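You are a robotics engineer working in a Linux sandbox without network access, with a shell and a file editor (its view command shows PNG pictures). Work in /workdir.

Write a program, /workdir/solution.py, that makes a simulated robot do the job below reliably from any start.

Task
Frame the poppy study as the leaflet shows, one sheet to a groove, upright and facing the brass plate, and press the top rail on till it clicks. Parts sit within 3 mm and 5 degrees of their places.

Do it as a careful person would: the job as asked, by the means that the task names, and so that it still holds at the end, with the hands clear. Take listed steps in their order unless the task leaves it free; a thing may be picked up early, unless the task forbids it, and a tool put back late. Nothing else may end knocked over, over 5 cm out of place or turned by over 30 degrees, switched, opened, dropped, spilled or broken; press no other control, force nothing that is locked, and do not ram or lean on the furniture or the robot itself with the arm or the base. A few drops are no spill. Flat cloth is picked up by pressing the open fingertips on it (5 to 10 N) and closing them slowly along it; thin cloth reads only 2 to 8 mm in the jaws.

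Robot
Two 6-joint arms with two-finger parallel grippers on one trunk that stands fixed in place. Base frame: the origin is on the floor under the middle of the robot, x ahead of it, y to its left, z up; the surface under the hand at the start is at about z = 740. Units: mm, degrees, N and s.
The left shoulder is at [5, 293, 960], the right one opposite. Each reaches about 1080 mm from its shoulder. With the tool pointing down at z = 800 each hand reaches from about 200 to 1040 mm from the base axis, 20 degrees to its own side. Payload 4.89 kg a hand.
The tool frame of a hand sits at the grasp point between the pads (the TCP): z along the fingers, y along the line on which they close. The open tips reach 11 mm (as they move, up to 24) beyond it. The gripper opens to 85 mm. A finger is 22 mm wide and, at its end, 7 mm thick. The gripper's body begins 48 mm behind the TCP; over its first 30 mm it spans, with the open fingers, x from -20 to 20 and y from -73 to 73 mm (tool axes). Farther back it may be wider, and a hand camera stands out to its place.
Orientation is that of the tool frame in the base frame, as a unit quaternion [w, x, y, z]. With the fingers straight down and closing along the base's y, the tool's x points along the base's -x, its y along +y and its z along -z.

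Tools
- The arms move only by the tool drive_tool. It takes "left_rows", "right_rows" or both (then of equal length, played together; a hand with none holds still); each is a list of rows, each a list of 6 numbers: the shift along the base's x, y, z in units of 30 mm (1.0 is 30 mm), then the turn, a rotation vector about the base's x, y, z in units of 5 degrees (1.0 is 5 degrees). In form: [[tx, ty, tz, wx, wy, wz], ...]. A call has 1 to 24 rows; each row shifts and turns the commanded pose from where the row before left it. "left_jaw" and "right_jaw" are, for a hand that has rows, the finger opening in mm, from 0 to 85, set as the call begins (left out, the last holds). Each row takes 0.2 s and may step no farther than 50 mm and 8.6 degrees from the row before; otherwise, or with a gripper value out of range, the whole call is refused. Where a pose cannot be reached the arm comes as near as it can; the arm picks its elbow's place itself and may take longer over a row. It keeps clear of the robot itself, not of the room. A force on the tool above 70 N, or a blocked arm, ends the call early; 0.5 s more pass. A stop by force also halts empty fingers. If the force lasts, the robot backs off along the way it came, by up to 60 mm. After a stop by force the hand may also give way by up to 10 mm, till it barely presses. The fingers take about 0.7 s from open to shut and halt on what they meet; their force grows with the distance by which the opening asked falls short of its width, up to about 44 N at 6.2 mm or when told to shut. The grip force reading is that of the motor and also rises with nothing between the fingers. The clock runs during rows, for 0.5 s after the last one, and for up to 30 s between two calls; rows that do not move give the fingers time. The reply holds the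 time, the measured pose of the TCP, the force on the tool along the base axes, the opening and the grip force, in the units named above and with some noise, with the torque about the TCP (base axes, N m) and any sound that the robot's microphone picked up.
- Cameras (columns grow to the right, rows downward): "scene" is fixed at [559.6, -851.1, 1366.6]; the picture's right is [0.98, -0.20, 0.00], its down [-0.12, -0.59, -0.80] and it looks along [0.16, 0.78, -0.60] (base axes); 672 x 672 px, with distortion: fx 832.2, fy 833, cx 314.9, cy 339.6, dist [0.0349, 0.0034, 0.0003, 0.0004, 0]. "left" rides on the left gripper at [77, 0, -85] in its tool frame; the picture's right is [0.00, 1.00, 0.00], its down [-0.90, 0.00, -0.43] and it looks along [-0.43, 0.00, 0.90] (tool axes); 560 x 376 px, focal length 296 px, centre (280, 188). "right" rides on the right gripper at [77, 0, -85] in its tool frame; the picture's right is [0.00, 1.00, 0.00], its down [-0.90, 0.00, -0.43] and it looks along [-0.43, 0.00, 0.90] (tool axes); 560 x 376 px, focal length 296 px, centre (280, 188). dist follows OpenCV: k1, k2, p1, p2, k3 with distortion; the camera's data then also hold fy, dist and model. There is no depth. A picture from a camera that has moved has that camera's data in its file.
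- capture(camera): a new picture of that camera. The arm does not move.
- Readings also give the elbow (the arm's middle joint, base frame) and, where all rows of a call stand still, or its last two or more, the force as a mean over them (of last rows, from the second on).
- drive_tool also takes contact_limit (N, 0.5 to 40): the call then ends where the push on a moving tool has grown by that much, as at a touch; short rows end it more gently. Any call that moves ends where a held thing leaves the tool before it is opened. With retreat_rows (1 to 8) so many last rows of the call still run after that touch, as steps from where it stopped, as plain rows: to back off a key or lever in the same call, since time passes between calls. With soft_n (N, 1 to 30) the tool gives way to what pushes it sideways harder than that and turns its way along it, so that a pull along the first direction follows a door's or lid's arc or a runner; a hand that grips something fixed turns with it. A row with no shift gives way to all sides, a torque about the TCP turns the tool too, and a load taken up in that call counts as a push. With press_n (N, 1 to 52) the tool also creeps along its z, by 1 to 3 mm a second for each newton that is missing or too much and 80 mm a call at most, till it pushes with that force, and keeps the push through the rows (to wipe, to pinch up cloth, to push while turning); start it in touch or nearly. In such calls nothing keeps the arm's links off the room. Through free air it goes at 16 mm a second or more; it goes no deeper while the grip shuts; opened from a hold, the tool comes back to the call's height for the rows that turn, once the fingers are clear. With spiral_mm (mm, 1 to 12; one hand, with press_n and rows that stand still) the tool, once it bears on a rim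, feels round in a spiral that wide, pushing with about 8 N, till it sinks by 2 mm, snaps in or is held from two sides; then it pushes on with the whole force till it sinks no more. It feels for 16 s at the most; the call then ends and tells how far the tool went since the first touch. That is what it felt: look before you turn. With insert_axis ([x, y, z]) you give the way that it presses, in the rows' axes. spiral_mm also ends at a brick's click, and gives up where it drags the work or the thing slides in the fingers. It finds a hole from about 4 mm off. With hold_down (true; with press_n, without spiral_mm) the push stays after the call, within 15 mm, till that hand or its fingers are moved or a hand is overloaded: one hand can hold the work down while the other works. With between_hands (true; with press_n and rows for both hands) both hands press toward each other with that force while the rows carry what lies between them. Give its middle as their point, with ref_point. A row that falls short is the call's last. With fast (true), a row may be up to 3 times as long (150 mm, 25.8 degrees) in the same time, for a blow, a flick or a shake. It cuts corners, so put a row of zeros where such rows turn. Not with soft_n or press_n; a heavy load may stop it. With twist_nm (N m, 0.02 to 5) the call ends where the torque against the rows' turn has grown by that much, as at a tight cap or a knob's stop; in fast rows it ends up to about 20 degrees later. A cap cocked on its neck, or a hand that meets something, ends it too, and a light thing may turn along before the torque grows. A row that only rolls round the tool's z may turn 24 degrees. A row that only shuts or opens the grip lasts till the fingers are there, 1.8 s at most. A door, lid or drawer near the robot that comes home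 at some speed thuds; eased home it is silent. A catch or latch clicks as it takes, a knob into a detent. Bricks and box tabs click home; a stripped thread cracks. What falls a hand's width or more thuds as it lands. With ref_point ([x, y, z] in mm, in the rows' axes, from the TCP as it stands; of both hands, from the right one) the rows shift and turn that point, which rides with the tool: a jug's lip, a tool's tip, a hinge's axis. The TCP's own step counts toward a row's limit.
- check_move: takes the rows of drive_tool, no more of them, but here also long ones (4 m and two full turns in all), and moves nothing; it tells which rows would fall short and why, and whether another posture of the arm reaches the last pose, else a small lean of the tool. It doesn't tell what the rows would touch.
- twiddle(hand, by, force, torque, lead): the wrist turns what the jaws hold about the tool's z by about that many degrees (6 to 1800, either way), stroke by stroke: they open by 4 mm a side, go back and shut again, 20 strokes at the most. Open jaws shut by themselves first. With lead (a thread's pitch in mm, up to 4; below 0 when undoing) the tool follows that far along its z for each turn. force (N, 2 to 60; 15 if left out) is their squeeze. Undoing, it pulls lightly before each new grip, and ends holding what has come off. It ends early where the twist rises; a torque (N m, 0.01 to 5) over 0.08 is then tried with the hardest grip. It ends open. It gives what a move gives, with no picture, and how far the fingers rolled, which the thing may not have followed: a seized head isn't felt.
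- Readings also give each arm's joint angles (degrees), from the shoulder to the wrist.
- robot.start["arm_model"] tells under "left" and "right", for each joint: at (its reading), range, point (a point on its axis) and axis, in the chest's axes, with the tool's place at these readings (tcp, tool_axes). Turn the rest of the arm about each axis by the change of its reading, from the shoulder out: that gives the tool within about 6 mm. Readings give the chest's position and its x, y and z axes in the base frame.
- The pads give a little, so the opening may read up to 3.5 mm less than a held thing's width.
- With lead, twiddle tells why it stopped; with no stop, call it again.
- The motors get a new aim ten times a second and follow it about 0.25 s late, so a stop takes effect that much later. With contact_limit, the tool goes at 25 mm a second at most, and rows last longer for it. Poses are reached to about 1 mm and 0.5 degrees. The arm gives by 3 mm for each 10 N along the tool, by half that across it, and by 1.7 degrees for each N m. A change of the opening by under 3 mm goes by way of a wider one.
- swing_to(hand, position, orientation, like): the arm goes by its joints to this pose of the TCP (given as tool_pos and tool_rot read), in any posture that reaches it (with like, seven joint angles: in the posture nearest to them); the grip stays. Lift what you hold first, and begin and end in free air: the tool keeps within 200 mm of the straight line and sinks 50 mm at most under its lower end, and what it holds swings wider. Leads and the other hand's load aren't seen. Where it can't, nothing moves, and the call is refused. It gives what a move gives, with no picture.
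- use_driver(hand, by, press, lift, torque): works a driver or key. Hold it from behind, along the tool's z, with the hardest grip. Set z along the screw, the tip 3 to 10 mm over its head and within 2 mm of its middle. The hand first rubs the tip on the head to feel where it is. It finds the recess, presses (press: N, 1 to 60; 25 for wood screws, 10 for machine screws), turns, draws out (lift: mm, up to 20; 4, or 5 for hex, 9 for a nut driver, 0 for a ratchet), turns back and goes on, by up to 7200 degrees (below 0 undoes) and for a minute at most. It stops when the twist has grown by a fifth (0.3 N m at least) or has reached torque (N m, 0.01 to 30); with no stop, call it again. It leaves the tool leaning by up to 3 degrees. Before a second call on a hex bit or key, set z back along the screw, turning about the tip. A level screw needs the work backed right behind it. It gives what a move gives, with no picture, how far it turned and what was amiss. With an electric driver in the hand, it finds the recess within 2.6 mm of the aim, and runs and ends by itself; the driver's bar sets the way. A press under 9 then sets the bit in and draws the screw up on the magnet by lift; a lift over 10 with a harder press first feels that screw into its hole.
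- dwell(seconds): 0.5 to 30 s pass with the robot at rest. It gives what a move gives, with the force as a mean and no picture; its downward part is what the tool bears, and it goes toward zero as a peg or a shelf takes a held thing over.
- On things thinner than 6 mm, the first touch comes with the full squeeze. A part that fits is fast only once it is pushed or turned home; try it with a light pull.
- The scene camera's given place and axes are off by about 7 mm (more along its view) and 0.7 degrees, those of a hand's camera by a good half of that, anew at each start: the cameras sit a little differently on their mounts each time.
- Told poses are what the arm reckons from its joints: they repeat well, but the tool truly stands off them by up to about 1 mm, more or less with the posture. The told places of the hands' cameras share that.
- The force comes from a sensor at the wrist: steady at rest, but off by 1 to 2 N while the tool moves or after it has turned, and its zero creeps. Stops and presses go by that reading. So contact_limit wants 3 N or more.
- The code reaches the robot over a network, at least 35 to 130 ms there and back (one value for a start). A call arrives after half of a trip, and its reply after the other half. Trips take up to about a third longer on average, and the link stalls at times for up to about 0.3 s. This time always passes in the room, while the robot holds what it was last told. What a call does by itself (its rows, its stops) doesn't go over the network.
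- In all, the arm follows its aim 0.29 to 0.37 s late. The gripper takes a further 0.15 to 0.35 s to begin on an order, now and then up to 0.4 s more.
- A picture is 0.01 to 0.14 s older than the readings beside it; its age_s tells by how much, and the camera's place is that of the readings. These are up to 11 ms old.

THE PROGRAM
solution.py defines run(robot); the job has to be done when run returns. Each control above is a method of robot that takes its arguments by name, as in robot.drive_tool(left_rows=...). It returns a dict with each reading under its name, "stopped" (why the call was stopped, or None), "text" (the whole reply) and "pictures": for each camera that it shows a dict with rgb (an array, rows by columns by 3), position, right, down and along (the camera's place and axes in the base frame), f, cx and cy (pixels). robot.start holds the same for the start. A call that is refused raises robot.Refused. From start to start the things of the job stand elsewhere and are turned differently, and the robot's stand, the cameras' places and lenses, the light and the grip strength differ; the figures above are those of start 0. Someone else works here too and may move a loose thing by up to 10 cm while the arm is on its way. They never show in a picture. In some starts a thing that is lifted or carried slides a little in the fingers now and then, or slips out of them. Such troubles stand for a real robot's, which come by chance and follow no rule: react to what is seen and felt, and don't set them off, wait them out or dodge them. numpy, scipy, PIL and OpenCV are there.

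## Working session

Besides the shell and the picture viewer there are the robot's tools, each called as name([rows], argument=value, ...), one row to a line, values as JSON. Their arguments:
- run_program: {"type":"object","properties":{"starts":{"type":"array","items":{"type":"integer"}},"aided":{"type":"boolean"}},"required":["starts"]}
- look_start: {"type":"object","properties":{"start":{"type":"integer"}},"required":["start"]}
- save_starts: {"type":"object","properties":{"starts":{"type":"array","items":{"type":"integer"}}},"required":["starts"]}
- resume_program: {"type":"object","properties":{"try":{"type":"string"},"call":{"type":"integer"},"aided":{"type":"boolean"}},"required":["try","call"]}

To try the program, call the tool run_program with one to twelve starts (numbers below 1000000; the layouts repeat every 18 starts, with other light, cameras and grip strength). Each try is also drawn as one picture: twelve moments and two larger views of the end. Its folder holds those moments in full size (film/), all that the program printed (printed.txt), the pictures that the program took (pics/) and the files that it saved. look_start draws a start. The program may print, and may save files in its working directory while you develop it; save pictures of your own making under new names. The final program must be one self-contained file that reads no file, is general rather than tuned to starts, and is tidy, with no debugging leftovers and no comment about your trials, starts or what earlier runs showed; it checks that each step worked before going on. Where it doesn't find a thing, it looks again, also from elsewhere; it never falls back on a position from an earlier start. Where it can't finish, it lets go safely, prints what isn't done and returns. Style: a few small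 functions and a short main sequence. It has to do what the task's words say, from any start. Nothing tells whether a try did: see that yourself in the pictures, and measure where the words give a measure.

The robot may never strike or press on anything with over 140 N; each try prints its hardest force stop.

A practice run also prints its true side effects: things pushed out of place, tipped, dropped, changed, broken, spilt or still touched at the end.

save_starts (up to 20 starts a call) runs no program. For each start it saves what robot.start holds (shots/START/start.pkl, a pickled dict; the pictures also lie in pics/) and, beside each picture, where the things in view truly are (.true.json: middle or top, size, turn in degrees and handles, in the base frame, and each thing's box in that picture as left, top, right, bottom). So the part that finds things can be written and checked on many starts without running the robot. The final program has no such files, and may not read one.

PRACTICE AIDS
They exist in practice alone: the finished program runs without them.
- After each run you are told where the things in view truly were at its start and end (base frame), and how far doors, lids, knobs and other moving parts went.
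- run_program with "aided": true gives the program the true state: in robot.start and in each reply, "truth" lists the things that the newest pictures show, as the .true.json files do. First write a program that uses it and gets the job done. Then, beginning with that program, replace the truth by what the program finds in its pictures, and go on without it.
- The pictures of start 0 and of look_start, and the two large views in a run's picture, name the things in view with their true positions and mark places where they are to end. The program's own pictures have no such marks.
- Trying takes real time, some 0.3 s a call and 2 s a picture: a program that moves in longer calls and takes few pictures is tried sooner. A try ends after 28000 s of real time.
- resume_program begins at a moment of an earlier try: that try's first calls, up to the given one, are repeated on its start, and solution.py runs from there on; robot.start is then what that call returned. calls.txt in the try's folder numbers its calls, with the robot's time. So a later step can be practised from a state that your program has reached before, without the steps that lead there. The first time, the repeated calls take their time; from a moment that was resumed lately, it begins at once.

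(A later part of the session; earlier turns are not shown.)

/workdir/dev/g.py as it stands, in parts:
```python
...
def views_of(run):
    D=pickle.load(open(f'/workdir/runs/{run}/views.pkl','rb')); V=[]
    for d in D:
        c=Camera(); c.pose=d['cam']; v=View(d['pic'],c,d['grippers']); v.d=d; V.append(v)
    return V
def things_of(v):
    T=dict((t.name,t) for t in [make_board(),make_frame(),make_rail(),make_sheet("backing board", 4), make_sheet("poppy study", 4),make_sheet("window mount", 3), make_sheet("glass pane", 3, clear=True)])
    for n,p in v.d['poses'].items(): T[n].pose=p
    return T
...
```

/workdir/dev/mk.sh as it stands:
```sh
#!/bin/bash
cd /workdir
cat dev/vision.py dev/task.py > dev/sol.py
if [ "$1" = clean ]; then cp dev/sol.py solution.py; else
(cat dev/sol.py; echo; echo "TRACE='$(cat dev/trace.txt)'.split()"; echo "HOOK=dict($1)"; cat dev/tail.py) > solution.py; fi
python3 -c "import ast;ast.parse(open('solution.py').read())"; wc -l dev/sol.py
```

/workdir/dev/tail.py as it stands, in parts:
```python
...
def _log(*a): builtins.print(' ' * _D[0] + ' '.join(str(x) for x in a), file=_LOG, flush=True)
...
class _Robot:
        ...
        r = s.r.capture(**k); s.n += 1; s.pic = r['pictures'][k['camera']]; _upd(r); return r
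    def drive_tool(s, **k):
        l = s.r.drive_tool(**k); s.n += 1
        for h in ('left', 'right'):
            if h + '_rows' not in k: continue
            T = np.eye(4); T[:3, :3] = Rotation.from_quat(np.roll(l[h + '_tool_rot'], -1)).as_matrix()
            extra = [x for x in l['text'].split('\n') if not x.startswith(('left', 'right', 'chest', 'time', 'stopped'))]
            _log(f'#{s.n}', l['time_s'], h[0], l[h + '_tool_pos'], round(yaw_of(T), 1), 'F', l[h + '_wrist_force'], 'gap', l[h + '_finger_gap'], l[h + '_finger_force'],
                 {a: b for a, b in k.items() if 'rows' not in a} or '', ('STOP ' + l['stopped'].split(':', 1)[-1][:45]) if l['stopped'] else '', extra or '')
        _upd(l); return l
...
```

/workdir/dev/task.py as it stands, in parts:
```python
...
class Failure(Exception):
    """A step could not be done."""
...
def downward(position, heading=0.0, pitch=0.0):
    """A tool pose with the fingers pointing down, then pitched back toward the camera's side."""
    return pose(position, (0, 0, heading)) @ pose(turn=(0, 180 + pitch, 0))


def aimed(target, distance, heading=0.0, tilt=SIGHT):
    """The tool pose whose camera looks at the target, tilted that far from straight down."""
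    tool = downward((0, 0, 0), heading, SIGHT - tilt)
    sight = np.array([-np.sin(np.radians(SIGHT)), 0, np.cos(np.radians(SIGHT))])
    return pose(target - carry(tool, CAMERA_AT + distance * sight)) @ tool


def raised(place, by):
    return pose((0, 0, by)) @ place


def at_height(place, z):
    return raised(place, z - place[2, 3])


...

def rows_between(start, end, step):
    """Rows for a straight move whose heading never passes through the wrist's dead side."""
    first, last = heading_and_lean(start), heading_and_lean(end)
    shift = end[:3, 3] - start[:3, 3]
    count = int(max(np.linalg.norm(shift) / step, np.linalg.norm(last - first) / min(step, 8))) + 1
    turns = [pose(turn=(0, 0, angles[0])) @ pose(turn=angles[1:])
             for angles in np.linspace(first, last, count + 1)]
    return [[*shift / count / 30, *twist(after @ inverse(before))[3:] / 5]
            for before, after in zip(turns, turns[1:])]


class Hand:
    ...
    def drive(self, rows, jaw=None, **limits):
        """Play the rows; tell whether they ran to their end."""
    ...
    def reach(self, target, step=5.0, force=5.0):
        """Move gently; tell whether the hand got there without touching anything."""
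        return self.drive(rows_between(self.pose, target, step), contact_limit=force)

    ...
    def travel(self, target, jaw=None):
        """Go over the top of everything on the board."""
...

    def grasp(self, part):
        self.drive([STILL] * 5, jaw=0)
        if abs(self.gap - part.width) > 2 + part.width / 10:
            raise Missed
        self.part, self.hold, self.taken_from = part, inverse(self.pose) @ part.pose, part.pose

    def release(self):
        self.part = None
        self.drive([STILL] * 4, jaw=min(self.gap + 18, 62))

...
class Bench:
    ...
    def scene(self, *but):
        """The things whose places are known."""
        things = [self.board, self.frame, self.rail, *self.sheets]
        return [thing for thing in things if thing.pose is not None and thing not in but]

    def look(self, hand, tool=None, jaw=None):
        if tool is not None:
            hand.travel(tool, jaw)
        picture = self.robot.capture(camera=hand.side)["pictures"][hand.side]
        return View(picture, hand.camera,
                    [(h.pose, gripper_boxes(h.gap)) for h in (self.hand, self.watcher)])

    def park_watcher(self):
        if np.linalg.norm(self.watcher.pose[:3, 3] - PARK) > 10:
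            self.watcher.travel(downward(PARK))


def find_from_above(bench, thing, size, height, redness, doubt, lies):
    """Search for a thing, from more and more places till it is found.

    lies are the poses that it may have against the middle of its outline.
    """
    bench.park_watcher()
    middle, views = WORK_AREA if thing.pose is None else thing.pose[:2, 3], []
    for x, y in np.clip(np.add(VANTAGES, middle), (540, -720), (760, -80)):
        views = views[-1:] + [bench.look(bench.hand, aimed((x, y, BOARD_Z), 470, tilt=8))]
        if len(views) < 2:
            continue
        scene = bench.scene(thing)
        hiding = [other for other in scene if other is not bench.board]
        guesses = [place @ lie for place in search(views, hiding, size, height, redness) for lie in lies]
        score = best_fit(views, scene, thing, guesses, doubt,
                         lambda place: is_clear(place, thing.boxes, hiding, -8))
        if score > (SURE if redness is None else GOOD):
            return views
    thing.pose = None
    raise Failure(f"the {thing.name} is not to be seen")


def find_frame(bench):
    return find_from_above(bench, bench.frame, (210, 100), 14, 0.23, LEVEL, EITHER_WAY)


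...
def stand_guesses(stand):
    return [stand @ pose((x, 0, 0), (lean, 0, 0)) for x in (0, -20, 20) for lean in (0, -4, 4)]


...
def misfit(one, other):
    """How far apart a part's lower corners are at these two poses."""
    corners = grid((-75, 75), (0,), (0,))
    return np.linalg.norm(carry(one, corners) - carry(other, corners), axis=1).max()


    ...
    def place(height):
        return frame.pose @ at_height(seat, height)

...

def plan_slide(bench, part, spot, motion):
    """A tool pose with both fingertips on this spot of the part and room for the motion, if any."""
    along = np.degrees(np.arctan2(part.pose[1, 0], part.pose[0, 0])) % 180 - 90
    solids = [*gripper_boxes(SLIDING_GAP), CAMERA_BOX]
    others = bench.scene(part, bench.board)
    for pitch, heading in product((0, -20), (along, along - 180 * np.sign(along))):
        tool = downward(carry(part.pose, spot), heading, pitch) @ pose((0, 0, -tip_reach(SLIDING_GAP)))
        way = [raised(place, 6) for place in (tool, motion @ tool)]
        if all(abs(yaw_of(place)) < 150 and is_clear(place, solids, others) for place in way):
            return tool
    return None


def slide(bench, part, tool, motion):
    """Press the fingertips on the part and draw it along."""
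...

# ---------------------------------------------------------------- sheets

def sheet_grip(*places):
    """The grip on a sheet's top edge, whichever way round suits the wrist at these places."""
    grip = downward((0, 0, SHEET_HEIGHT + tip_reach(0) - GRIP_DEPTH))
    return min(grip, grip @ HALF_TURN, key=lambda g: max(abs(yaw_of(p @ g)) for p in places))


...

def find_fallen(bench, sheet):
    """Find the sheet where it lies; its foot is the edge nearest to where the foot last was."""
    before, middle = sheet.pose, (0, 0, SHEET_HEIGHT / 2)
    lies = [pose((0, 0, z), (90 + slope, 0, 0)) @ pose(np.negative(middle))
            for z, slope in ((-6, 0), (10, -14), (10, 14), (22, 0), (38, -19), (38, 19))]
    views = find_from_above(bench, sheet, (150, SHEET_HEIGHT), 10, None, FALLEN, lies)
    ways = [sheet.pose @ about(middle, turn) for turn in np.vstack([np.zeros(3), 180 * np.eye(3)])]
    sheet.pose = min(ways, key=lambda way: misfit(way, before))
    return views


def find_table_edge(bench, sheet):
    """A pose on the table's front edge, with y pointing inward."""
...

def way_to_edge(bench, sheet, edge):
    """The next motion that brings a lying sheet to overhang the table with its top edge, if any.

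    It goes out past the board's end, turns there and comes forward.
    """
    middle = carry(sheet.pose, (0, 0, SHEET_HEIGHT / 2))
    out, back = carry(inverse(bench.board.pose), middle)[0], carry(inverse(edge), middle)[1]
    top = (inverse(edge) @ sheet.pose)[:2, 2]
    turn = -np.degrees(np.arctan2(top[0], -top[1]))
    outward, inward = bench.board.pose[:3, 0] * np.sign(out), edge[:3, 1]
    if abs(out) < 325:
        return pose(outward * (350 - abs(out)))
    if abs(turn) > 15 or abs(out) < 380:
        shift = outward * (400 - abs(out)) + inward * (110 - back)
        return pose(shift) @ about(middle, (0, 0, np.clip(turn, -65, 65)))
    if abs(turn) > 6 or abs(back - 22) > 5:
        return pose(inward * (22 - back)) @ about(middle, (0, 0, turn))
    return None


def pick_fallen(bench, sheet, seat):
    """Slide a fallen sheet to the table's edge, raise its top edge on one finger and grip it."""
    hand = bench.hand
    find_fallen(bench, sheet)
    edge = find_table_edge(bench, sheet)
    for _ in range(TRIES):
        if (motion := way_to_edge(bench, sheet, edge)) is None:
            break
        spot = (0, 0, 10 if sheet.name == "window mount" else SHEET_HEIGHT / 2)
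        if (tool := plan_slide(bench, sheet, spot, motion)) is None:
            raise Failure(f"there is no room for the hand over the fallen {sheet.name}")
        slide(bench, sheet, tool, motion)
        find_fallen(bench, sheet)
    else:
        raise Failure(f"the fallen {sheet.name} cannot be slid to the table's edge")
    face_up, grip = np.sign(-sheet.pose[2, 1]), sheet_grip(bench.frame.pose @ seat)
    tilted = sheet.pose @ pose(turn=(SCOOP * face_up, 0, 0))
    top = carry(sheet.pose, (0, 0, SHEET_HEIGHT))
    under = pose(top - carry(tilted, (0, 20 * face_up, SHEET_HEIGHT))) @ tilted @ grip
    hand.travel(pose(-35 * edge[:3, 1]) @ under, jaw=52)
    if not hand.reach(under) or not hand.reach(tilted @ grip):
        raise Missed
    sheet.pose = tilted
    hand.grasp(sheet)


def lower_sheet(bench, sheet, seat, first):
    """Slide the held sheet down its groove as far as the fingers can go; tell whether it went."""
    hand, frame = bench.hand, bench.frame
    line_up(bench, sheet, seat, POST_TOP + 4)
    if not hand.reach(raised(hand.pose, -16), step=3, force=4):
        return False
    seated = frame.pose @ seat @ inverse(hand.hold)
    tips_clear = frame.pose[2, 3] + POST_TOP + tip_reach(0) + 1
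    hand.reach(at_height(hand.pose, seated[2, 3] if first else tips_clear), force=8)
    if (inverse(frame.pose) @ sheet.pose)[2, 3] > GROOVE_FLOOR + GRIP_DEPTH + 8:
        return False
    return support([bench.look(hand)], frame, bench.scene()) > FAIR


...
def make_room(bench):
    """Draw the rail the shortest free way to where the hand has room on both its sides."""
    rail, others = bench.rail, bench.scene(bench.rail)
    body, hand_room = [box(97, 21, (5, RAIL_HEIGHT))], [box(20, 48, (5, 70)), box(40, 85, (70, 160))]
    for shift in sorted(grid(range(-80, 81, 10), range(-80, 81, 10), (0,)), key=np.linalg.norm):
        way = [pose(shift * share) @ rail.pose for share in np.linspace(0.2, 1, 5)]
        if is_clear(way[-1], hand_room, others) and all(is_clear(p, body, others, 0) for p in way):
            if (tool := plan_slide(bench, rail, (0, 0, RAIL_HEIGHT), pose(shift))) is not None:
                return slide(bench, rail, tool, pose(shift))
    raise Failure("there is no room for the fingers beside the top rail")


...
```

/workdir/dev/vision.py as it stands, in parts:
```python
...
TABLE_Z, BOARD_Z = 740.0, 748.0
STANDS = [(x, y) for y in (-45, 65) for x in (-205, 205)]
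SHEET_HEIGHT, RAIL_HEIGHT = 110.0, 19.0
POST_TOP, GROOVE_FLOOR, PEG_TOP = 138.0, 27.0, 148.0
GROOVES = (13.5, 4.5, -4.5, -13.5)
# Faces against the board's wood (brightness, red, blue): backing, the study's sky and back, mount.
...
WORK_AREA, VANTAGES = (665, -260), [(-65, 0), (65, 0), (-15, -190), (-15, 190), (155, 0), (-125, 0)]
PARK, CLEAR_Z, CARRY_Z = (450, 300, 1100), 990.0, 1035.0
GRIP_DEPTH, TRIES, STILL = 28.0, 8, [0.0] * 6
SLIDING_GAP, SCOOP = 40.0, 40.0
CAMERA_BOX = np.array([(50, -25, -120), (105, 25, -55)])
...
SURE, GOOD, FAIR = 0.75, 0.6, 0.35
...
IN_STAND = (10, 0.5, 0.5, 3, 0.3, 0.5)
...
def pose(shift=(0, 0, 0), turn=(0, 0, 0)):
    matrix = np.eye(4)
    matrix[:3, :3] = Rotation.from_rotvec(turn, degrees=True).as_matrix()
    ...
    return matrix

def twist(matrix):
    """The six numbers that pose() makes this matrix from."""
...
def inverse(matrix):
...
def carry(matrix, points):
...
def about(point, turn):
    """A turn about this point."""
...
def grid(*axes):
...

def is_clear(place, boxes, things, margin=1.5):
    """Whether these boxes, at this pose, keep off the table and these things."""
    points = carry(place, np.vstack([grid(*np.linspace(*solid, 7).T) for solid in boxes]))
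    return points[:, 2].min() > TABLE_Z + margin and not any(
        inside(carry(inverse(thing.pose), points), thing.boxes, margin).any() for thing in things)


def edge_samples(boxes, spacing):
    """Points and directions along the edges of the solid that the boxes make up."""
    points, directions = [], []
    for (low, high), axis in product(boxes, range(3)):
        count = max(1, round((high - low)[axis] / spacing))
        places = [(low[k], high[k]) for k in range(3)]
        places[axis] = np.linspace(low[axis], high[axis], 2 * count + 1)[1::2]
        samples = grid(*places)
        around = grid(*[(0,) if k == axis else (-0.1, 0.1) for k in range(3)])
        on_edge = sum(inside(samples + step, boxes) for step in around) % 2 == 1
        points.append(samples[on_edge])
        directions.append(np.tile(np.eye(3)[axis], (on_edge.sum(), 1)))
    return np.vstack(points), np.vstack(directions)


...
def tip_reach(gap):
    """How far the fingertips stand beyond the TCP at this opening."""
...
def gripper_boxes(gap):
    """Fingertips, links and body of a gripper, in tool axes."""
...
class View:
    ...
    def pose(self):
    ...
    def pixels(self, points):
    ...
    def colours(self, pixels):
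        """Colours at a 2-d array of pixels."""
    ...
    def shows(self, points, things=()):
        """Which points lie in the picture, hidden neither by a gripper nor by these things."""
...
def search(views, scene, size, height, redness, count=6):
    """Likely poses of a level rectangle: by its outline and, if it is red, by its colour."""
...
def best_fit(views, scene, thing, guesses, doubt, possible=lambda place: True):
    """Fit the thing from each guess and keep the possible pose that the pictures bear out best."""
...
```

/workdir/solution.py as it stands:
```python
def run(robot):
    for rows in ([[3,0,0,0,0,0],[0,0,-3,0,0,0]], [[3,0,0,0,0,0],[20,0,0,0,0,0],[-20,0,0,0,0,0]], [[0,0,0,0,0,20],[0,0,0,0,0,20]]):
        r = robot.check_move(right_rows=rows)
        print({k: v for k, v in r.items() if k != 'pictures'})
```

run_program(starts=[36], aided=true)

```text
start 36: the program ran to its end; ended at 0 s after 3 calls; force stops 0; side effects: none; picture: runs/014_start36/film.png
truly, at the start (base frame, mm): box frame middle [722.0, -228.0, 822.0], turned -89.0 degrees; glass pane middle [634.0, -24.0, 803.0], turned -89.0 degrees; window mount middle [753.0, -433.0, 803.0], turned -89.0 degrees; poppy study middle [640.0, -434.0, 803.0], turned -89.0 degrees; backing board middle [744.0, -23.0, 803.0], turned -89.0 degrees; top rail middle [602.0, -230.0, 757.0], turned -89.0 degrees; framing board middle [682.0, -229.0, 753.0], turned -89.0 degrees
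truly, at the end (base frame, mm): box frame middle [722.0, -228.0, 822.0], turned -89.0 degrees; glass pane middle [634.0, -24.0, 803.0], turned -89.0 degrees; window mount middle [753.0, -433.0, 803.0], turned -89.0 degrees; poppy study middle [640.0, -434.0, 803.0], turned -89.0 degrees; backing board middle [744.0, -23.0, 803.0], turned -89.0 degrees; top rail middle [602.0, -230.0, 757.0], turned -89.0 degrees; framing board middle [682.0, -229.0, 753.0], turned -89.0 degrees
the shoulder); short by 307.0 mm and 0.0 degrees; another posture of the arm reaches the last pose)', 'truth': [{'name': 'box frame', 'centre': [722.0, -228.0, 822.0], 'size': [210.0, 100.0, 148.0], 'yaw': -89.0, 'tilt': 0, 'foot_top_z': [748.0, 896.0]}, {'name': 'glass pane', 'centre': [634.0, -24.0, 803.0], 'size': [150.0, 3.0, 110.0], 'yaw': -89.0, 'tilt': 0, 'foot_top_z': [748.0, 858.0]}, {'name': 'window mount', 'centre': [753.0, -433.0, 803.0], 'size': [150.0, 3.0, 110.0], 'yaw': -89.0, 'tilt': 4, 'foot_top_z': [748.0, 858.0]}, {'name': 'poppy study', 'centre': [640.0, -434.0, 803.0], 'size': [150.0, 4.0, 110.0], 'yaw': -89.0, 'tilt': 0, 'foot_top_z': [748.0, 858.0]}, {'name': 'backing board', 'centre': [744.0, -23.0, 803.0], 'size': [150.0, 4.0, 110.0], 'yaw': -89.0, 'tilt': 0, 'foot_top_z': [748.0, 858.0]}, {'name': 'top rail', 'centre': [602.0, -230.0, 757.0], 'size': [196.0, 44.0, 19.0], 'yaw': -89.0, 'tilt': 0, 'foot_top_z': [748.0, 767.0]}, {'name': 'framing board', 'centre': [682.0, -229.0, 753.0], 'size': [600.0, 260.0, 26.0], 'yaw': -89.0, 'tilt': 0, 'foot_top_z': [740.0, 766.0]}]}
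{'stopped': None, 'text': 'right hand would fall short: row 2 (row 2: joint 6 at its end (1 is at the shoulder); short by 1.0 mm and 40.0 degrees; another posture of the arm reaches the last pose)', 'right hand would fall short': 'row 2 (row 2: joint 6 at its end (1 is at the shoulder); short by 1.0 mm and 40.0 degrees; another posture of the arm reaches the last pose)', 'truth': [{'name': 'box frame', 'centre': [722.0, -228.0, 822.0], 'size': [210.0, 100.0, 148.0], 'yaw': -89.0, 'tilt': 0, 'foot_top_z': [748.0, 896.0]}, {'name': 'glass pane', 'centre': [634.0, -24.0, 803.0], 'size': [150.0, 3.0, 110.0], 'yaw': -89.0, 'tilt': 0, 'foot_top_z': [748.0, 858.0]}, {'name': 'window mount', 'centre': [753.0, -433.0, 803.0], 'size': [150.0, 3.0, 110.0], 'yaw': -89.0, 'tilt': 4, 'foot_top_z': [748.0, 858.0]}, {'name': 'poppy study', 'centre': [640.0, -434.0, 803.0], 'size': [150.0, 4.0, 110.0], 'yaw': -89.0, 'tilt': 0, 'foot_top_z': [748.0, 858.0]}, {'name': 'backing board', 'centre': [744.0, -23.0, 803.0], 'size': [150.0, 4.0, 110.0], 'yaw': -89.0, 'tilt': 0, 'foot_top_z': [748.0, 858.0]}, {'name': 'top rail', 'centre': [602.0, -230.0, 757.0], 'size': [196.0, 44.0, 19.0], 'yaw': -89.0, 'tilt': 0, 'foot_top_z': [748.0, 767.0]}, {'name': 'framing board', 'centre': [682.0, -229.0, 753.0], 'size': [600.0, 260.0, 26.0], 'yaw': -89.0, 'tilt': 0, 'foot_top_z': [740.0, 766.0]}]}
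```

```bash
cd /workdir && cut -c1-260 runs/014_start36/printed.txt; python3 - <<'EOF'
exec(open('/workdir/dev/g.py').read())
V=views_of('013_start36'); v=V[7]; T=things_of(V[9]); m=T['window mount']
for v in V[4:6]:
    P=np.stack(np.broadcast_arrays(np.arange(-85,85,.25),-1.5,np.arange(120,-10,-.25)[:,None]),2)
    best_fit(V[4:6],[T['framing board']],m,stand_guesses(m.pose),IN_STAND)
    px=v.pixels(carry(m.pose,P.reshape(-1,3))).reshape(*P.shape[:2],2)
    if v.shows(carry(m.pose,[(0,0,55)]))[0] : cv2.imwrite('v/a.png',v.colours(px)[...,::-1])
EOF
```

```text
{'stopped': None, 'text': 'every row is in reach', 'every row is in reach': '', 'truth': [{'name': 'box frame', 'centre': [722.0, -228.0, 822.0], 'size': [210.0, 100.0, 148.0], 'yaw': -89.0, 'tilt': 0, 'foot_top_z': [748.0, 896.0]}, {'name': 'glass pane', 'cen
{'stopped': None, 'text': 'right hand would fall short: row 2, 3 (row 2: joint 3 at its end (1 is at the shoulder); short by 307.0 mm and 0.0 degrees; another posture of the arm reaches the last pose)', 'right hand would fall short': 'row 2, 3 (row 2: joint 3 
{'stopped': None, 'text': 'right hand would fall short: row 2 (row 2: joint 6 at its end (1 is at the shoulder); short by 1.0 mm and 40.0 degrees; another posture of the arm reaches the last pose)', 'right hand would fall short': 'row 2 (row 2: joint 6 at its [ WARN:0@0.523] global loadsave.cpp:1063 imwrite_ Unsupported depth image for selected encoder is fallbacked to CV_8U.
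```

View /workdir/v/a.png

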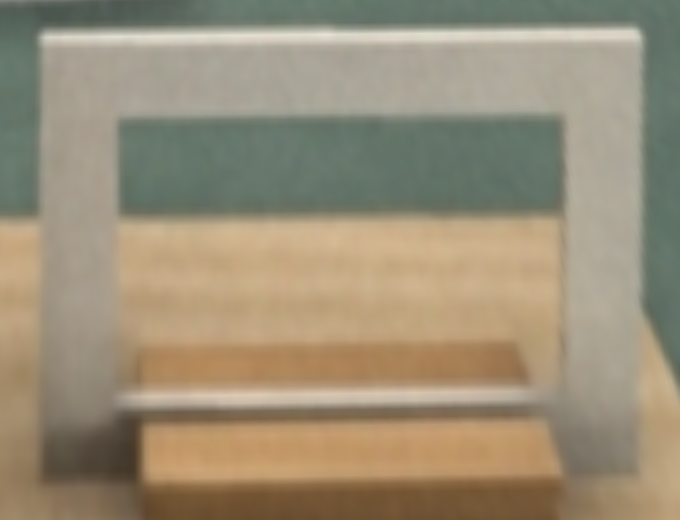

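```bash
cd /workdir && python3 - <<'EOF'
s=open('dev/vision.py').read()
s=s.replace("PARK, CLEAR_Z, CARRY_Z = (450, 300, 1100), 990.0, 1035.0","PARK = {\"left\": (450, 300, 1100), \"right\": (520, -500, 1100)}\nCLEAR_Z, CARRY_Z = 990.0, 1035.0")
open('dev/vision.py','w').write(s)
t=open('dev/task.py').read()
def swap(a,b,new):
    global t
    i=t.index(a); j=t.index(b,i) if b else len(t)
    t=t[:i]+new+t[j:]
swap('''
    def park_watcher''','''

def find_from_above''','')
t=t.replace('bench.park_watcher()','bench.watcher.park()').replace('bench.park_watcher','bench.watcher.park')
t=t.replace('''    def grasp(self''','''    def park(self):
        if np.linalg.norm(self.pose[:3, 3] - PARK[self.side]) > 10:
            self.travel(downward(PARK[self.side]))

    def can_visit(self, *targets):
        """Whether the arm reaches these poses, one after the other."""
        rows = [row for start, end in zip((self.pose, *targets), targets)
                for row in rows_between(start, end, 400, 60)]
        return "short" not in self.robot.check_move(**{f"{self.side}_rows": rows})["text"]

    def grasp(self''')
t=t.replace("def rows_between(start, end, step):","def rows_between(start, end, step, swing=8.0):")
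t=t.replace("np.linalg.norm(last - first) / min(step, 8)","np.linalg.norm(last - first) / swing")
swap('def plan_slide','# ---------------------------------------------------------------- sheets','''def slide(bench, hand, part, spots, motion):
    """Press both fingertips on a spot of the part and draw it along; tell whether there was room."""
    along = np.degrees(np.arctan2(part.pose[1, 0], part.pose[0, 0])) % 180 - 90
    solids, others = [*gripper_boxes(SLIDING_GAP), CAMERA_BOX], bench.scene(part, bench.board)
    for pitch, spot, heading in product((0, 20, -25), spots, (along, along - 180 * np.sign(along))):
        start = downward(carry(part.pose, spot), heading, pitch) @ pose((0, 0, -tip_reach(SLIDING_GAP)))
        end = motion @ start
        if (abs(heading + twist(motion)[5]) < 170
                and all(is_clear(raised(tool, 12), solids, others) for tool in (start, end))
                and hand.can_visit(at_height(start, CLEAR_Z), start, end, at_height(end, CLEAR_Z))):
            break
    else:
        return False
    hand.travel(raised(start, 25), jaw=SLIDING_GAP)
    if not hand.reach(raised(start, -10), force=3):
        hand.drive([STILL] * 3, press_n=5)
        hand.drive(rows_between(hand.pose, motion @ hand.pose, 4, 3), press_n=5)
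        part.pose = motion @ part.pose
    return True


''')
swap('        spot = (0, 0, 10 if','        find_fallen(bench, sheet)\n    else','''        slider = bench.watcher if sheet.pose[1, 3] > bench.board.pose[1, 3] else hand
        if slider is not hand:
            hand.park()
        if not slide(bench, slider, sheet, grid((0, -35, 35), (0,), (sheet.pressed_at,)), motion):
            raise Failure(f"no hand gets at the fallen {sheet.name}")
''')
t=t.replace("(sheet.pressed_at,)",'(height,)').replace('''    edge = find_table_edge(bench, sheet)
''','''    edge = find_table_edge(bench, sheet)
    height = 10 if sheet.name == "window mount" else SHEET_HEIGHT / 2
''')
t=t.replace('''        if is_clear(way[-1], hand_room, others) and all(is_clear(p, body, others, 0) for p in way):
            if (tool := plan_slide(bench, rail, (0, 0, RAIL_HEIGHT), pose(shift))) is not None:
                return slide(bench, rail, tool, pose(shift))
''','''        if (is_clear(way[-1], hand_room, others) and all(is_clear(p, body, others, 0) for p in way)
                and slide(bench, bench.hand, rail, [(0, 0, RAIL_HEIGHT)], pose(shift))):
            return
''')
open('dev/task.py','w').write(t)
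d=open('dev/tail.py').read()
d=d.replace("    def drive_tool(s, **k):","""    def check_move(s, **k):
        r = s.r.check_move(**k); s.n += 1; _log('check', r['text'][:150]); return r
    def drive_tool(s, **k):""")
open('dev/tail.py','w').write(d)
EOF
dev/mk.sh "backing=1,poppy=-1"
```

```text
951 dev/sol.py
```

run_program(starts=[36], aided=true)

```text
start 36: the program ran to its end; ended at 318 s after 152 calls; force stops 0; side effects: none; picture: runs/015_start36/film.png
truly, at the start (base frame, mm): box frame middle [722.0, -228.0, 822.0], turned -89.0 degrees; glass pane middle [634.0, -24.0, 803.0], turned -89.0 degrees; window mount middle [753.0, -433.0, 803.0], turned -89.0 degrees; poppy study middle [640.0, -434.0, 803.0], turned -89.0 degrees; backing board middle [744.0, -23.0, 803.0], turned -89.0 degrees; top rail middle [602.0, -230.0, 757.0], turned -89.0 degrees; framing board middle [682.0, -229.0, 753.0], turned -89.0 degrees
truly, at the end (base frame, mm): box frame middle [722.0, -228.0, 822.0], turned -89.0 degrees; glass pane middle [630.0, -25.0, 803.0], turned -89.0 degrees; window mount middle [753.0, -433.0, 803.0], turned -89.0 degrees; poppy study middle [640.0, -434.0, 803.0], turned -89.0 degrees; backing board middle [624.0, 171.0, 742.0], turned -36.0 degrees; top rail middle [602.0, -230.0, 757.0], turned -89.0 degrees; framing board middle [682.0, -229.0, 753.0], turned -89.0 degrees; yellow painting shirt middle [671.0, 385.0, 764.0], its own corners (two of the hem, then the upper outer ends) [[647.0, 412.0, 741.0], [634.0, 364.0, 742.0], [696.0, 294.0, 741.0], [576.0, 463.0, 743.0]], the middle of its top edge [674.0, 426.0, 741.0], 25% lying open; frame leaflet middle [987.0, -190.0, 873.0], turned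 -85.0 degrees
Stopped: the fallen backing board cannot be slid to the table's edge. Not fitted: backing board, poppy study, window mount, glass pane, top rail.
```

```bash
cd /workdir && sed -n '/== pick_fallen/,$p' runs/015_start36/log.txt | grep  "best_fit\|press_n\|check\|\* \|!!\|STOP" | cut -c1-170
```

```text
  best_fit [12, 13] 36 0.92 backing board mid[814.29 -22.31 749.29] x[-0.   -1.    0.01] top[-0.99  0.    0.11]
   best_fit [14, 15] 24 1.00 table's edge mid[ 497.42 -231.55  740.  ] yaw -89.95 tilt[-0.  0.]
   check every row is in reach
   #48 81.5 l [814.5, -22.5, 773.9] 0.1 F [0.1, -0.2, 1.8] gap 40.0 0.5 {'contact_limit': 3} STOP  the force on the tool changed by as much as  
         * backing board ([815.0, -23.0, 750.0], -90.0, 90, [748.0, 752.0])
   #49 82.9 l [814.5, -22.5, 773.9] 0.1 F [-0.3, -0.2, 4.5] gap 39.6 0.3 {'press_n': 5}  
   #50 88.4 l [812.2, 70.1, 773.8] 0.2 F [0.6, -2.4, 3.3] gap 40.0 0.0 {'press_n': 5}  
         * backing board ([813.0, 68.0, 750.0], -90.0, 90, [748.0, 752.0])
   #51 91.8 l [810.7, 121.1, 772.0] 0.2 F [0.5, -2.1, 4.4] gap 40.0 1.1 {'press_n': 5}  
         * backing board ([812.0, 117.0, 747.0], -89.0, 90, [740.0, 754.0])
        * backing board ([811.0, 117.0, 747.0], -89.0, 90, [740.0, 754.0])
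  best_fit [16, 17] 36 0.96 backing board mid[811.21 117.64 747.11] x[ 0.01 -1.    0.06] top[-1.   -0.01 -0.  ]
   check every row is in reach
   #62 114.3 l [811.2, 117.7, 772.2] 0.6 F [0.3, 0.4, 1.1] gap 39.6 0.0 {'contact_limit': 3} STOP  the force on the tool changed by as much as  
         * backing board ([812.0, 117.0, 747.0], -89.0, 90, [740.0, 754.0])
   #63 115.7 l [811.2, 117.4, 772.0] 0.6 F [-2.0, 0.6, 5.7] gap 40.0 0.3 {'press_n': 5}  
   #64 121.2 l [721.5, 140.9, 771.2] 29.3 F [2.9, -0.9, 4.8] gap 40.3 1.5 {'press_n': 5}  
         * backing board ([729.0, 140.0, 746.0], -73.0, 91, [740.0, 753.0])
   #65 126.8 l [629.5, 165.2, 765.8] 58.2 F [1.7, 0.4, 3.2] gap 40.0 0.3 {'press_n': 5}  
         * backing board ([647.0, 163.0, 742.0], -42.0, 90, [740.0, 744.0])
   #66 128.8 l [607.1, 171.4, 765.7] 65.4 F [2.9, 0.6, 5.1] gap 40.3 0.2 {'press_n': 5}  
         * backing board ([629.0, 168.0, 742.0], -37.0, 90, [740.0, 744.0])
        * backing board ([628.0, 168.0, 742.0], -37.0, 90, [740.0, 744.0])
  best_fit [18, 19] 36 0.99 backing board mid[627.95 169.58 742.13] x[ 0.8  -0.6  -0.01] top[-0.6  -0.8  -0.02]
   check every row is in reach
   #77 150.3 l [628.3, 169.6, 766.0] 53.0 F [0.6, 0.1, 1.5] gap 40.0 0.1 {'contact_limit': 3} STOP  the force on the tool changed by as much as  
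   #78 151.7 l [628.5, 170.0, 766.0] 53.0 F [-0.9, -1.6, 4.8] gap 40.0 0.4 {'press_n': 5}  
         * backing board ([628.0, 169.0, 742.0], -37.0, 90, [740.0, 744.0])
   #79 156.8 l [606.2, 172.6, 766.0] 117.7 F [1.1, 0.9, 4.8] gap 40.0 0.2 {'press_n': 5}  
         * backing board ([627.0, 168.0, 742.0], -37.0, 90, [740.0, 744.0])
  best_fit [20, 21] 36 0.98 backing board mid[626.52 168.21 742.61] x[ 0.8  -0.6  -0.01] top[-0.6  -0.8  -0.01]
   check every row is in reach
   #90 179.6 l [626.3, 168.6, 766.1] 53.3 F [0.0, 0.0, 1.1] gap 40.0 0.5 {'contact_limit': 3} STOP  the force on the tool changed by as much as  
   #91 181.0 l [626.3, 168.5, 766.1] 53.3 F [-1.4, 0.4, 5.0] gap 40.0 1.0 {'press_n': 5}  
   #92 186.1 l [607.0, 171.0, 765.9] 118.0 F [0.9, 0.2, 5.1] gap 40.0 0.7 {'press_n': 5}  
         * backing board ([626.0, 166.0, 742.0], -36.0, 90, [740.0, 744.0])
        * backing board ([625.0, 166.0, 742.0], -36.0, 90, [740.0, 744.0])
  best_fit [22, 23] 36 0.98 backing board mid[625.25 167.3  741.74] x[ 0.81 -0.59 -0.02] top[-0.59 -0.81 -0.01]
   check every row is in reach
   #103 208.9 l [625.1, 167.3, 766.0] 54.1 F [-0.7, 0.3, 1.3] gap 39.6 0.2 {'contact_limit': 3} STOP  the force on the tool changed by as much as  
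   #104 210.3 l [625.2, 167.4, 765.9] 53.7 F [-2.0, 0.4, 4.5] gap 40.0 0.3 {'press_n': 5}  
   #105 215.5 l [607.7, 169.7, 766.1] 118.5 F [0.9, 1.0, 2.9] gap 40.0 0.2 {'press_n': 5}  
         * backing board ([625.0, 165.0, 742.0], -36.0, 90, [740.0, 744.0])
  best_fit [24, 25] 36 0.98 backing board mid[624.61 166.55 741.74] x[ 0.81 -0.59 -0.02] top[-0.59 -0.81 -0.02]
   check every row is in reach
   #116 238.1 l [625.1, 167.2, 766.2] 53.7 F [0.0, -0.4, 1.0] gap 40.0 0.1 {'contact_limit': 3} STOP  the force on the tool changed by as much as  
   #117 239.4 l [625.3, 167.1, 766.0] 53.7 F [-1.3, 0.5, 6.7] gap 40.0 1.2 {'press_n': 5}  
   #118 244.6 l [607.2, 171.2, 765.9] 118.4 F [1.2, -0.5, 5.1] gap 40.0 0.8 {'press_n': 5}  
         * backing board ([624.0, 165.0, 742.0], -36.0, 90, [740.0, 744.0])
  best_fit [26, 27] 36 0.97 backing board mid[623.93 165.61 743.46] x[ 0.81 -0.59 -0.01] top[-0.59 -0.81 -0.01]
   check every row is in reach
   #129 267.1 l [624.1, 166.0, 766.0] 54.0 F [-0.1, 0.2, 1.2] gap 39.6 0.0 {'contact_limit': 3} STOP  the force on the tool changed by as much as  
   #130 268.5 l [624.2, 165.9, 765.9] 54.0 F [-1.0, -0.4, 4.9] gap 40.0 0.3 {'press_n': 5}  
   #131 273.7 l [606.8, 170.3, 766.0] 118.8 F [1.2, 0.2, 3.5] gap 40.0 0.3 {'press_n': 5}  
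  best_fit [28, 29] 36 1.00 backing board mid[603.36  -3.97 745.28] x[ 0.01 -1.   -0.  ] top[-1.   -0.01  0.01]
   check every row is in reach
   #142 296.6 l [603.9, -3.8, 770.1] 1.0 F [-0.4, 0.3, 1.0] gap 39.6 0.0 {'contact_limit': 3} STOP  the force on the tool changed by as much as  
         * window mount ([754.0, -433.0, 803.0], -89.0, 4, [748.0, 858.0])
   #143 298.0 l [603.9, -3.9, 770.0] 1.0 F [-1.1, 0.7, 6.5] gap 40.0 0.0 {'press_n': 5}  
   #144 303.6 l [601.6, 88.1, 769.7] 0.6 F [0.1, -3.8, 3.9] gap 40.3 1.9 {'press_n': 5}  
         * glass pane ([630.0, -25.0, 803.0], -89.0, 4, [748.0, 858.0])
         * window mount ([754.0, -433.0, 803.0], -89.0, 5, [748.0, 858.0])
   #145 305.9 l [600.9, 121.0, 764.5] 0.6 F [0.1, -1.4, 2.0] gap 40.3 0.0 {'press_n': 5}  
         * window mount ([753.0, -433.0, 803.0], -89.0, 4, [748.0, 858.0])
         * backing board ([624.0, 171.0, 742.0], -36.0, 90, [740.0, 744.0])
  best_fit [30, 31] 36 1.00 backing board mid[ 610.15 -454.03  744.47] x[ 0.01 -1.    0.  ] top[-1.   -0.01  0.02]
  !! pick_fallen Failure("the fallen backing board cannot be slid to the table's edge")
 !! frame_sheet Failure("the fallen backing board cannot be slid to the table's edge")
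```

```bash
cd /workdir && python3 - <<'EOF'
s=open('dev/vision.py').read()
i=s.index('def is_clear'); j=s.index('def edge_samples')
s=s[:i]+'''def bounds(matrix, boxes):
    """The upright boxes that enclose these boxes after a move."""
    middle = carry(matrix, np.mean(boxes, 1))
    half = np.ptp(boxes, axis=1) / 2 @ np.abs(matrix[:3, :3]).T
    return np.stack([middle - half, middle + half], 1)


def is_clear(place, boxes, things, margin=1.5):
    """Whether these boxes, at this pose, keep off the table and these things."""
    def meet(ones, others):
        ones, others = ones[:, None], np.asarray(others)
        return ((ones[..., 0, :] < others[:, 1] + margin) & (ones[..., 1, :] > others[:, 0] - margin)).all(2)

    moves = [inverse(thing.pose) @ place for thing in things]
    return bounds(place, boxes)[:, 0, 2].min() > TABLE_Z + margin and not any(
        (meet(bounds(move, boxes), thing.boxes) & meet(bounds(inverse(move), thing.boxes), boxes).T).any()
        for move, thing in zip(moves, things))


'''+s[j:]
open('dev/vision.py','w').write(s)
t=open('dev/task.py').read()
def swap(a,b,new):
    global t
    i=t.index(a); j=t.index(b,i) if b else len(t)
    t=t[:i]+new+t[j:]
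swap('def find_from_above','def find_frame','''def find_from_above(bench, thing, size, height, redness, doubt, lies):
    """Search for a thing, from more and more places till it is found.

    lies are the poses that it may have against the middle of its outline.
    """
    def possible(place):
        return np.linalg.norm(place[:2, 3] - middle) < 330 and is_clear(place, thing.boxes, scene, -5)

    bench.watcher.park()
    middle, views = WORK_AREA if thing.pose is None else thing.pose[:2, 3], []
    scene = bench.scene(thing)
    hiding = [other for other in scene if other is not bench.board]
    for x, y in np.clip(np.add(VANTAGES, middle), (540, -720), (760, -80)):
        views = views[-1:] + [bench.look(bench.hand, aimed((x, y, BOARD_Z), 470, tilt=8))]
        if len(views) == 2:
            guesses = [place @ lie for place in search(views, hiding, size, height, redness) for lie in lies]
            if best_fit(views, scene, thing, guesses, doubt, possible) > (GOOD if redness else SURE):
                return views
    thing.pose = None
    raise Failure(f"the {thing.name} is not to be seen")


''')
swap('def slide(','# ---------------------------------------------------------------- sheets','''def slide(bench, hand, part, spots, shift):
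    """Press both fingertips on a spot of the part and draw it along; tell whether there was room."""
    along = np.degrees(np.arctan2(part.pose[1, 0], part.pose[0, 0])) % 180 - 90
    solids, others = [*gripper_boxes(SLIDING_GAP), CAMERA_BOX], bench.scene(part, bench.board)
    for pitch, spot, heading in product((0, 20, -25), spots, (along, along - 180 * np.sign(along))):
        start = downward(carry(part.pose, spot), heading, pitch) @ pose((0, 0, -tip_reach(SLIDING_GAP)))
        end = pose(shift) @ start
        if (all(is_clear(raised(tool, 12), solids, others) for tool in (start, end))
                and hand.can_visit(at_height(start, CLEAR_Z), start, end, at_height(end, CLEAR_Z))):
            break
    else:
        return False
    hand.travel(raised(start, 25), jaw=SLIDING_GAP)
    if not hand.reach(raised(start, -10), force=3):
        hand.drive([STILL] * 3, press_n=6)
        hand.drive(rows_between(start, end, 4), press_n=6)
        part.pose = pose(shift) @ part.pose
    return True


''')
t=t.replace("[(0, 0, RAIL_HEIGHT)], pose(shift))","[(0, 0, RAIL_HEIGHT)], shift)")
swap('def way_to_edge','def lower_sheet','''def way_to_edge(bench, sheet, edge):
    """The next shift of a lying sheet: out past the board's end, then forward till it overhangs."""
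    board, middle = bench.board.pose, carry(sheet.pose, SHEET_MIDDLE)
    side = np.sign(carry(inverse(board), middle)[0])
    room = (side * bounds(inverse(board) @ sheet.pose, sheet.boxes)[0, :, 0]).min() - 300
    back = carry(inverse(edge), middle)[1]
    if room < 4 and back > 60:
        return board[:3, 0] * side * (18 - room)
    return edge[:3, 1] * (22 - back)


def bring_to_edge(bench, sheet, edge):
    """Slide the lying sheet, with the nearer hand, till a part of it overhangs the table."""
    spots = grid((0, -35, 35), (0,), (10, 100) if sheet.name == "window mount" else (55, 35, 75))
    for _ in range(TRIES):
        shift = way_to_edge(bench, sheet, edge)
        if np.linalg.norm(shift) < 5:
            return
        hand = bench.hand if sheet.pose[1, 3] < bench.board.pose[1, 3] else bench.watcher
        if hand is bench.watcher:
            bench.hand.park()
        if not slide(bench, hand, sheet, spots, shift):
            break
        find_fallen(bench, sheet)
    raise Failure(f"the fallen {sheet.name} cannot be slid to the table's edge")


def leaning(place, angle):
    """A lying sheet's pose when its top edge has been raised by this angle about its foot."""
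    return place @ pose(turn=(-angle * np.sign(place[2, 1]), 0, 0))


def scoop(bench, sheet, grip):
    """Raise the overhanging top edge on the lower finger, then grip it."""
    hand, tilted = bench.hand, leaning(sheet.pose, SCOOP)
    on_pad = carry(tilted, (0, -20 * np.sign(sheet.pose[2, 1]), SHEET_HEIGHT))
    under = pose(carry(sheet.pose, (0, 0, SHEET_HEIGHT)) - on_pad) @ tilted @ grip
    hand.travel(pose(35 * sheet.pose[:3, 2]) @ under, jaw=52)
    if not hand.reach(under) or not hand.reach(tilted @ grip):
        raise Missed
    sheet.pose = tilted
    hand.grasp(sheet)


def turn_over(bench, sheet, lying):
    """Lay the held sheet down again like a page, with the held edge away from the table's edge."""
    hand = bench.hand
    laid = pose(-30 * lying[:3, 2]) @ lying @ about(SHEET_MIDDLE, (180, 0, 0))
    tool = leaning(laid, SCOOP) @ inverse(hand.hold)
    hand.travel(raised(tool, 20))
    hand.reach(raised(tool, -5), force=3)
    hand.release()
    hand.move(hand.pose @ pose((0, 0, -50)), step=4)
    sheet.pose = laid @ about(SHEET_MIDDLE, (0, 180, 0))


def pick_fallen(bench, sheet, seat):
    """Take up a fallen sheet at the table's edge. Only the study has a right way up."""
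    find_fallen(bench, sheet)
    edge = find_table_edge(bench, sheet)
    bring_to_edge(bench, sheet, edge)
    facing = sheet.pose[:3, 2] @ edge[:3, 1]
    if abs(facing) < 0.75:
        raise Failure(f"the fallen {sheet.name} lies crosswise")
    if facing > 0:
        sheet.pose = sheet.pose @ about(SHEET_MIDDLE, (0, 180, 0))
    lying = sheet.pose
    scoop(bench, sheet, sheet_grip(bench.frame.pose @ seat))
    if facing > 0 and sheet.name == "poppy study":
        turn_over(bench, sheet, lying)
        pick_fallen(bench, sheet, seat)


''')
t=t.replace('''    before, middle = sheet.pose, (0, 0, SHEET_HEIGHT / 2)
    lies = [pose((0, 0, z), (90 + slope, 0, 0)) @ pose(np.negative(middle))''','''    before = sheet.pose
    lies = [pose((0, 0, z), (90 + slope, 0, 0)) @ pose(-SHEET_MIDDLE)''')
t=t.replace("    views = find_from_above(bench, sheet, (150","    find_from_above(bench, sheet, (150").replace("sheet.pose @ about(middle, turn) for turn","sheet.pose @ about(SHEET_MIDDLE, turn) for turn").replace('''misfit(way, before))
    return views
''','''misfit(way, before))
''')
open('dev/task.py','w').write(t)
s=open('dev/vision.py').read()
s=s.replace("SHEET_HEIGHT, RAIL_HEIGHT = 110.0, 19.0\n","SHEET_HEIGHT, RAIL_HEIGHT = 110.0, 19.0\nSHEET_MIDDLE = np.array([0, 0, SHEET_HEIGHT / 2])\n")
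open('dev/vision.py','w').write(s)
EOF
echo "survey name_sheets measure line_up pick_from_stand pick_fallen slide scoop turn_over find_table_edge make_room lower_sheet feel_seated frame_sheet pick_rail press_rail fit_rail" > dev/trace.txt
dev/mk.sh "backing=1,poppy=-1"
```

```text
987 dev/sol.py
```

run_program(starts=[36], aided=true)

```text
start 36: the program ran to its end; ended at 449 s after 248 calls; force stops 0; side effects: none; picture: runs/016_start36/film.png
truly, at the start (base frame, mm): box frame middle [722.0, -228.0, 822.0], turned -89.0 degrees; glass pane middle [634.0, -24.0, 803.0], turned -89.0 degrees; window mount middle [753.0, -433.0, 803.0], turned -89.0 degrees; poppy study middle [640.0, -434.0, 803.0], turned -89.0 degrees; backing board middle [744.0, -23.0, 803.0], turned -89.0 degrees; top rail middle [602.0, -230.0, 757.0], turned -89.0 degrees; framing board middle [682.0, -229.0, 753.0], turned -89.0 degrees
truly, at the end (base frame, mm): box frame middle [722.0, -228.0, 822.0], turned -89.0 degrees; glass pane middle [634.0, -24.0, 803.0], turned -89.0 degrees; window mount middle [754.0, -433.0, 803.0], turned -89.0 degrees; poppy study middle [519.0, -624.0, 742.0], turned -91.0 degrees; backing board middle [735.0, -228.0, 830.0], turned 91.0 degrees; top rail middle [602.0, -230.0, 757.0], turned -89.0 degrees; yellow painting shirt middle [671.0, 385.0, 764.0], its own corners (two of the hem, then the upper outer ends) [[647.0, 412.0, 741.0], [634.0, 364.0, 742.0], [696.0, 294.0, 741.0], [576.0, 463.0, 743.0]], the middle of its top edge [674.0, 426.0, 741.0], 25% lying open
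Stopped: the right hand cannot get to [ 446. -623.  754.]. Not fitted: poppy study, window mount, glass pane, top rail.
```

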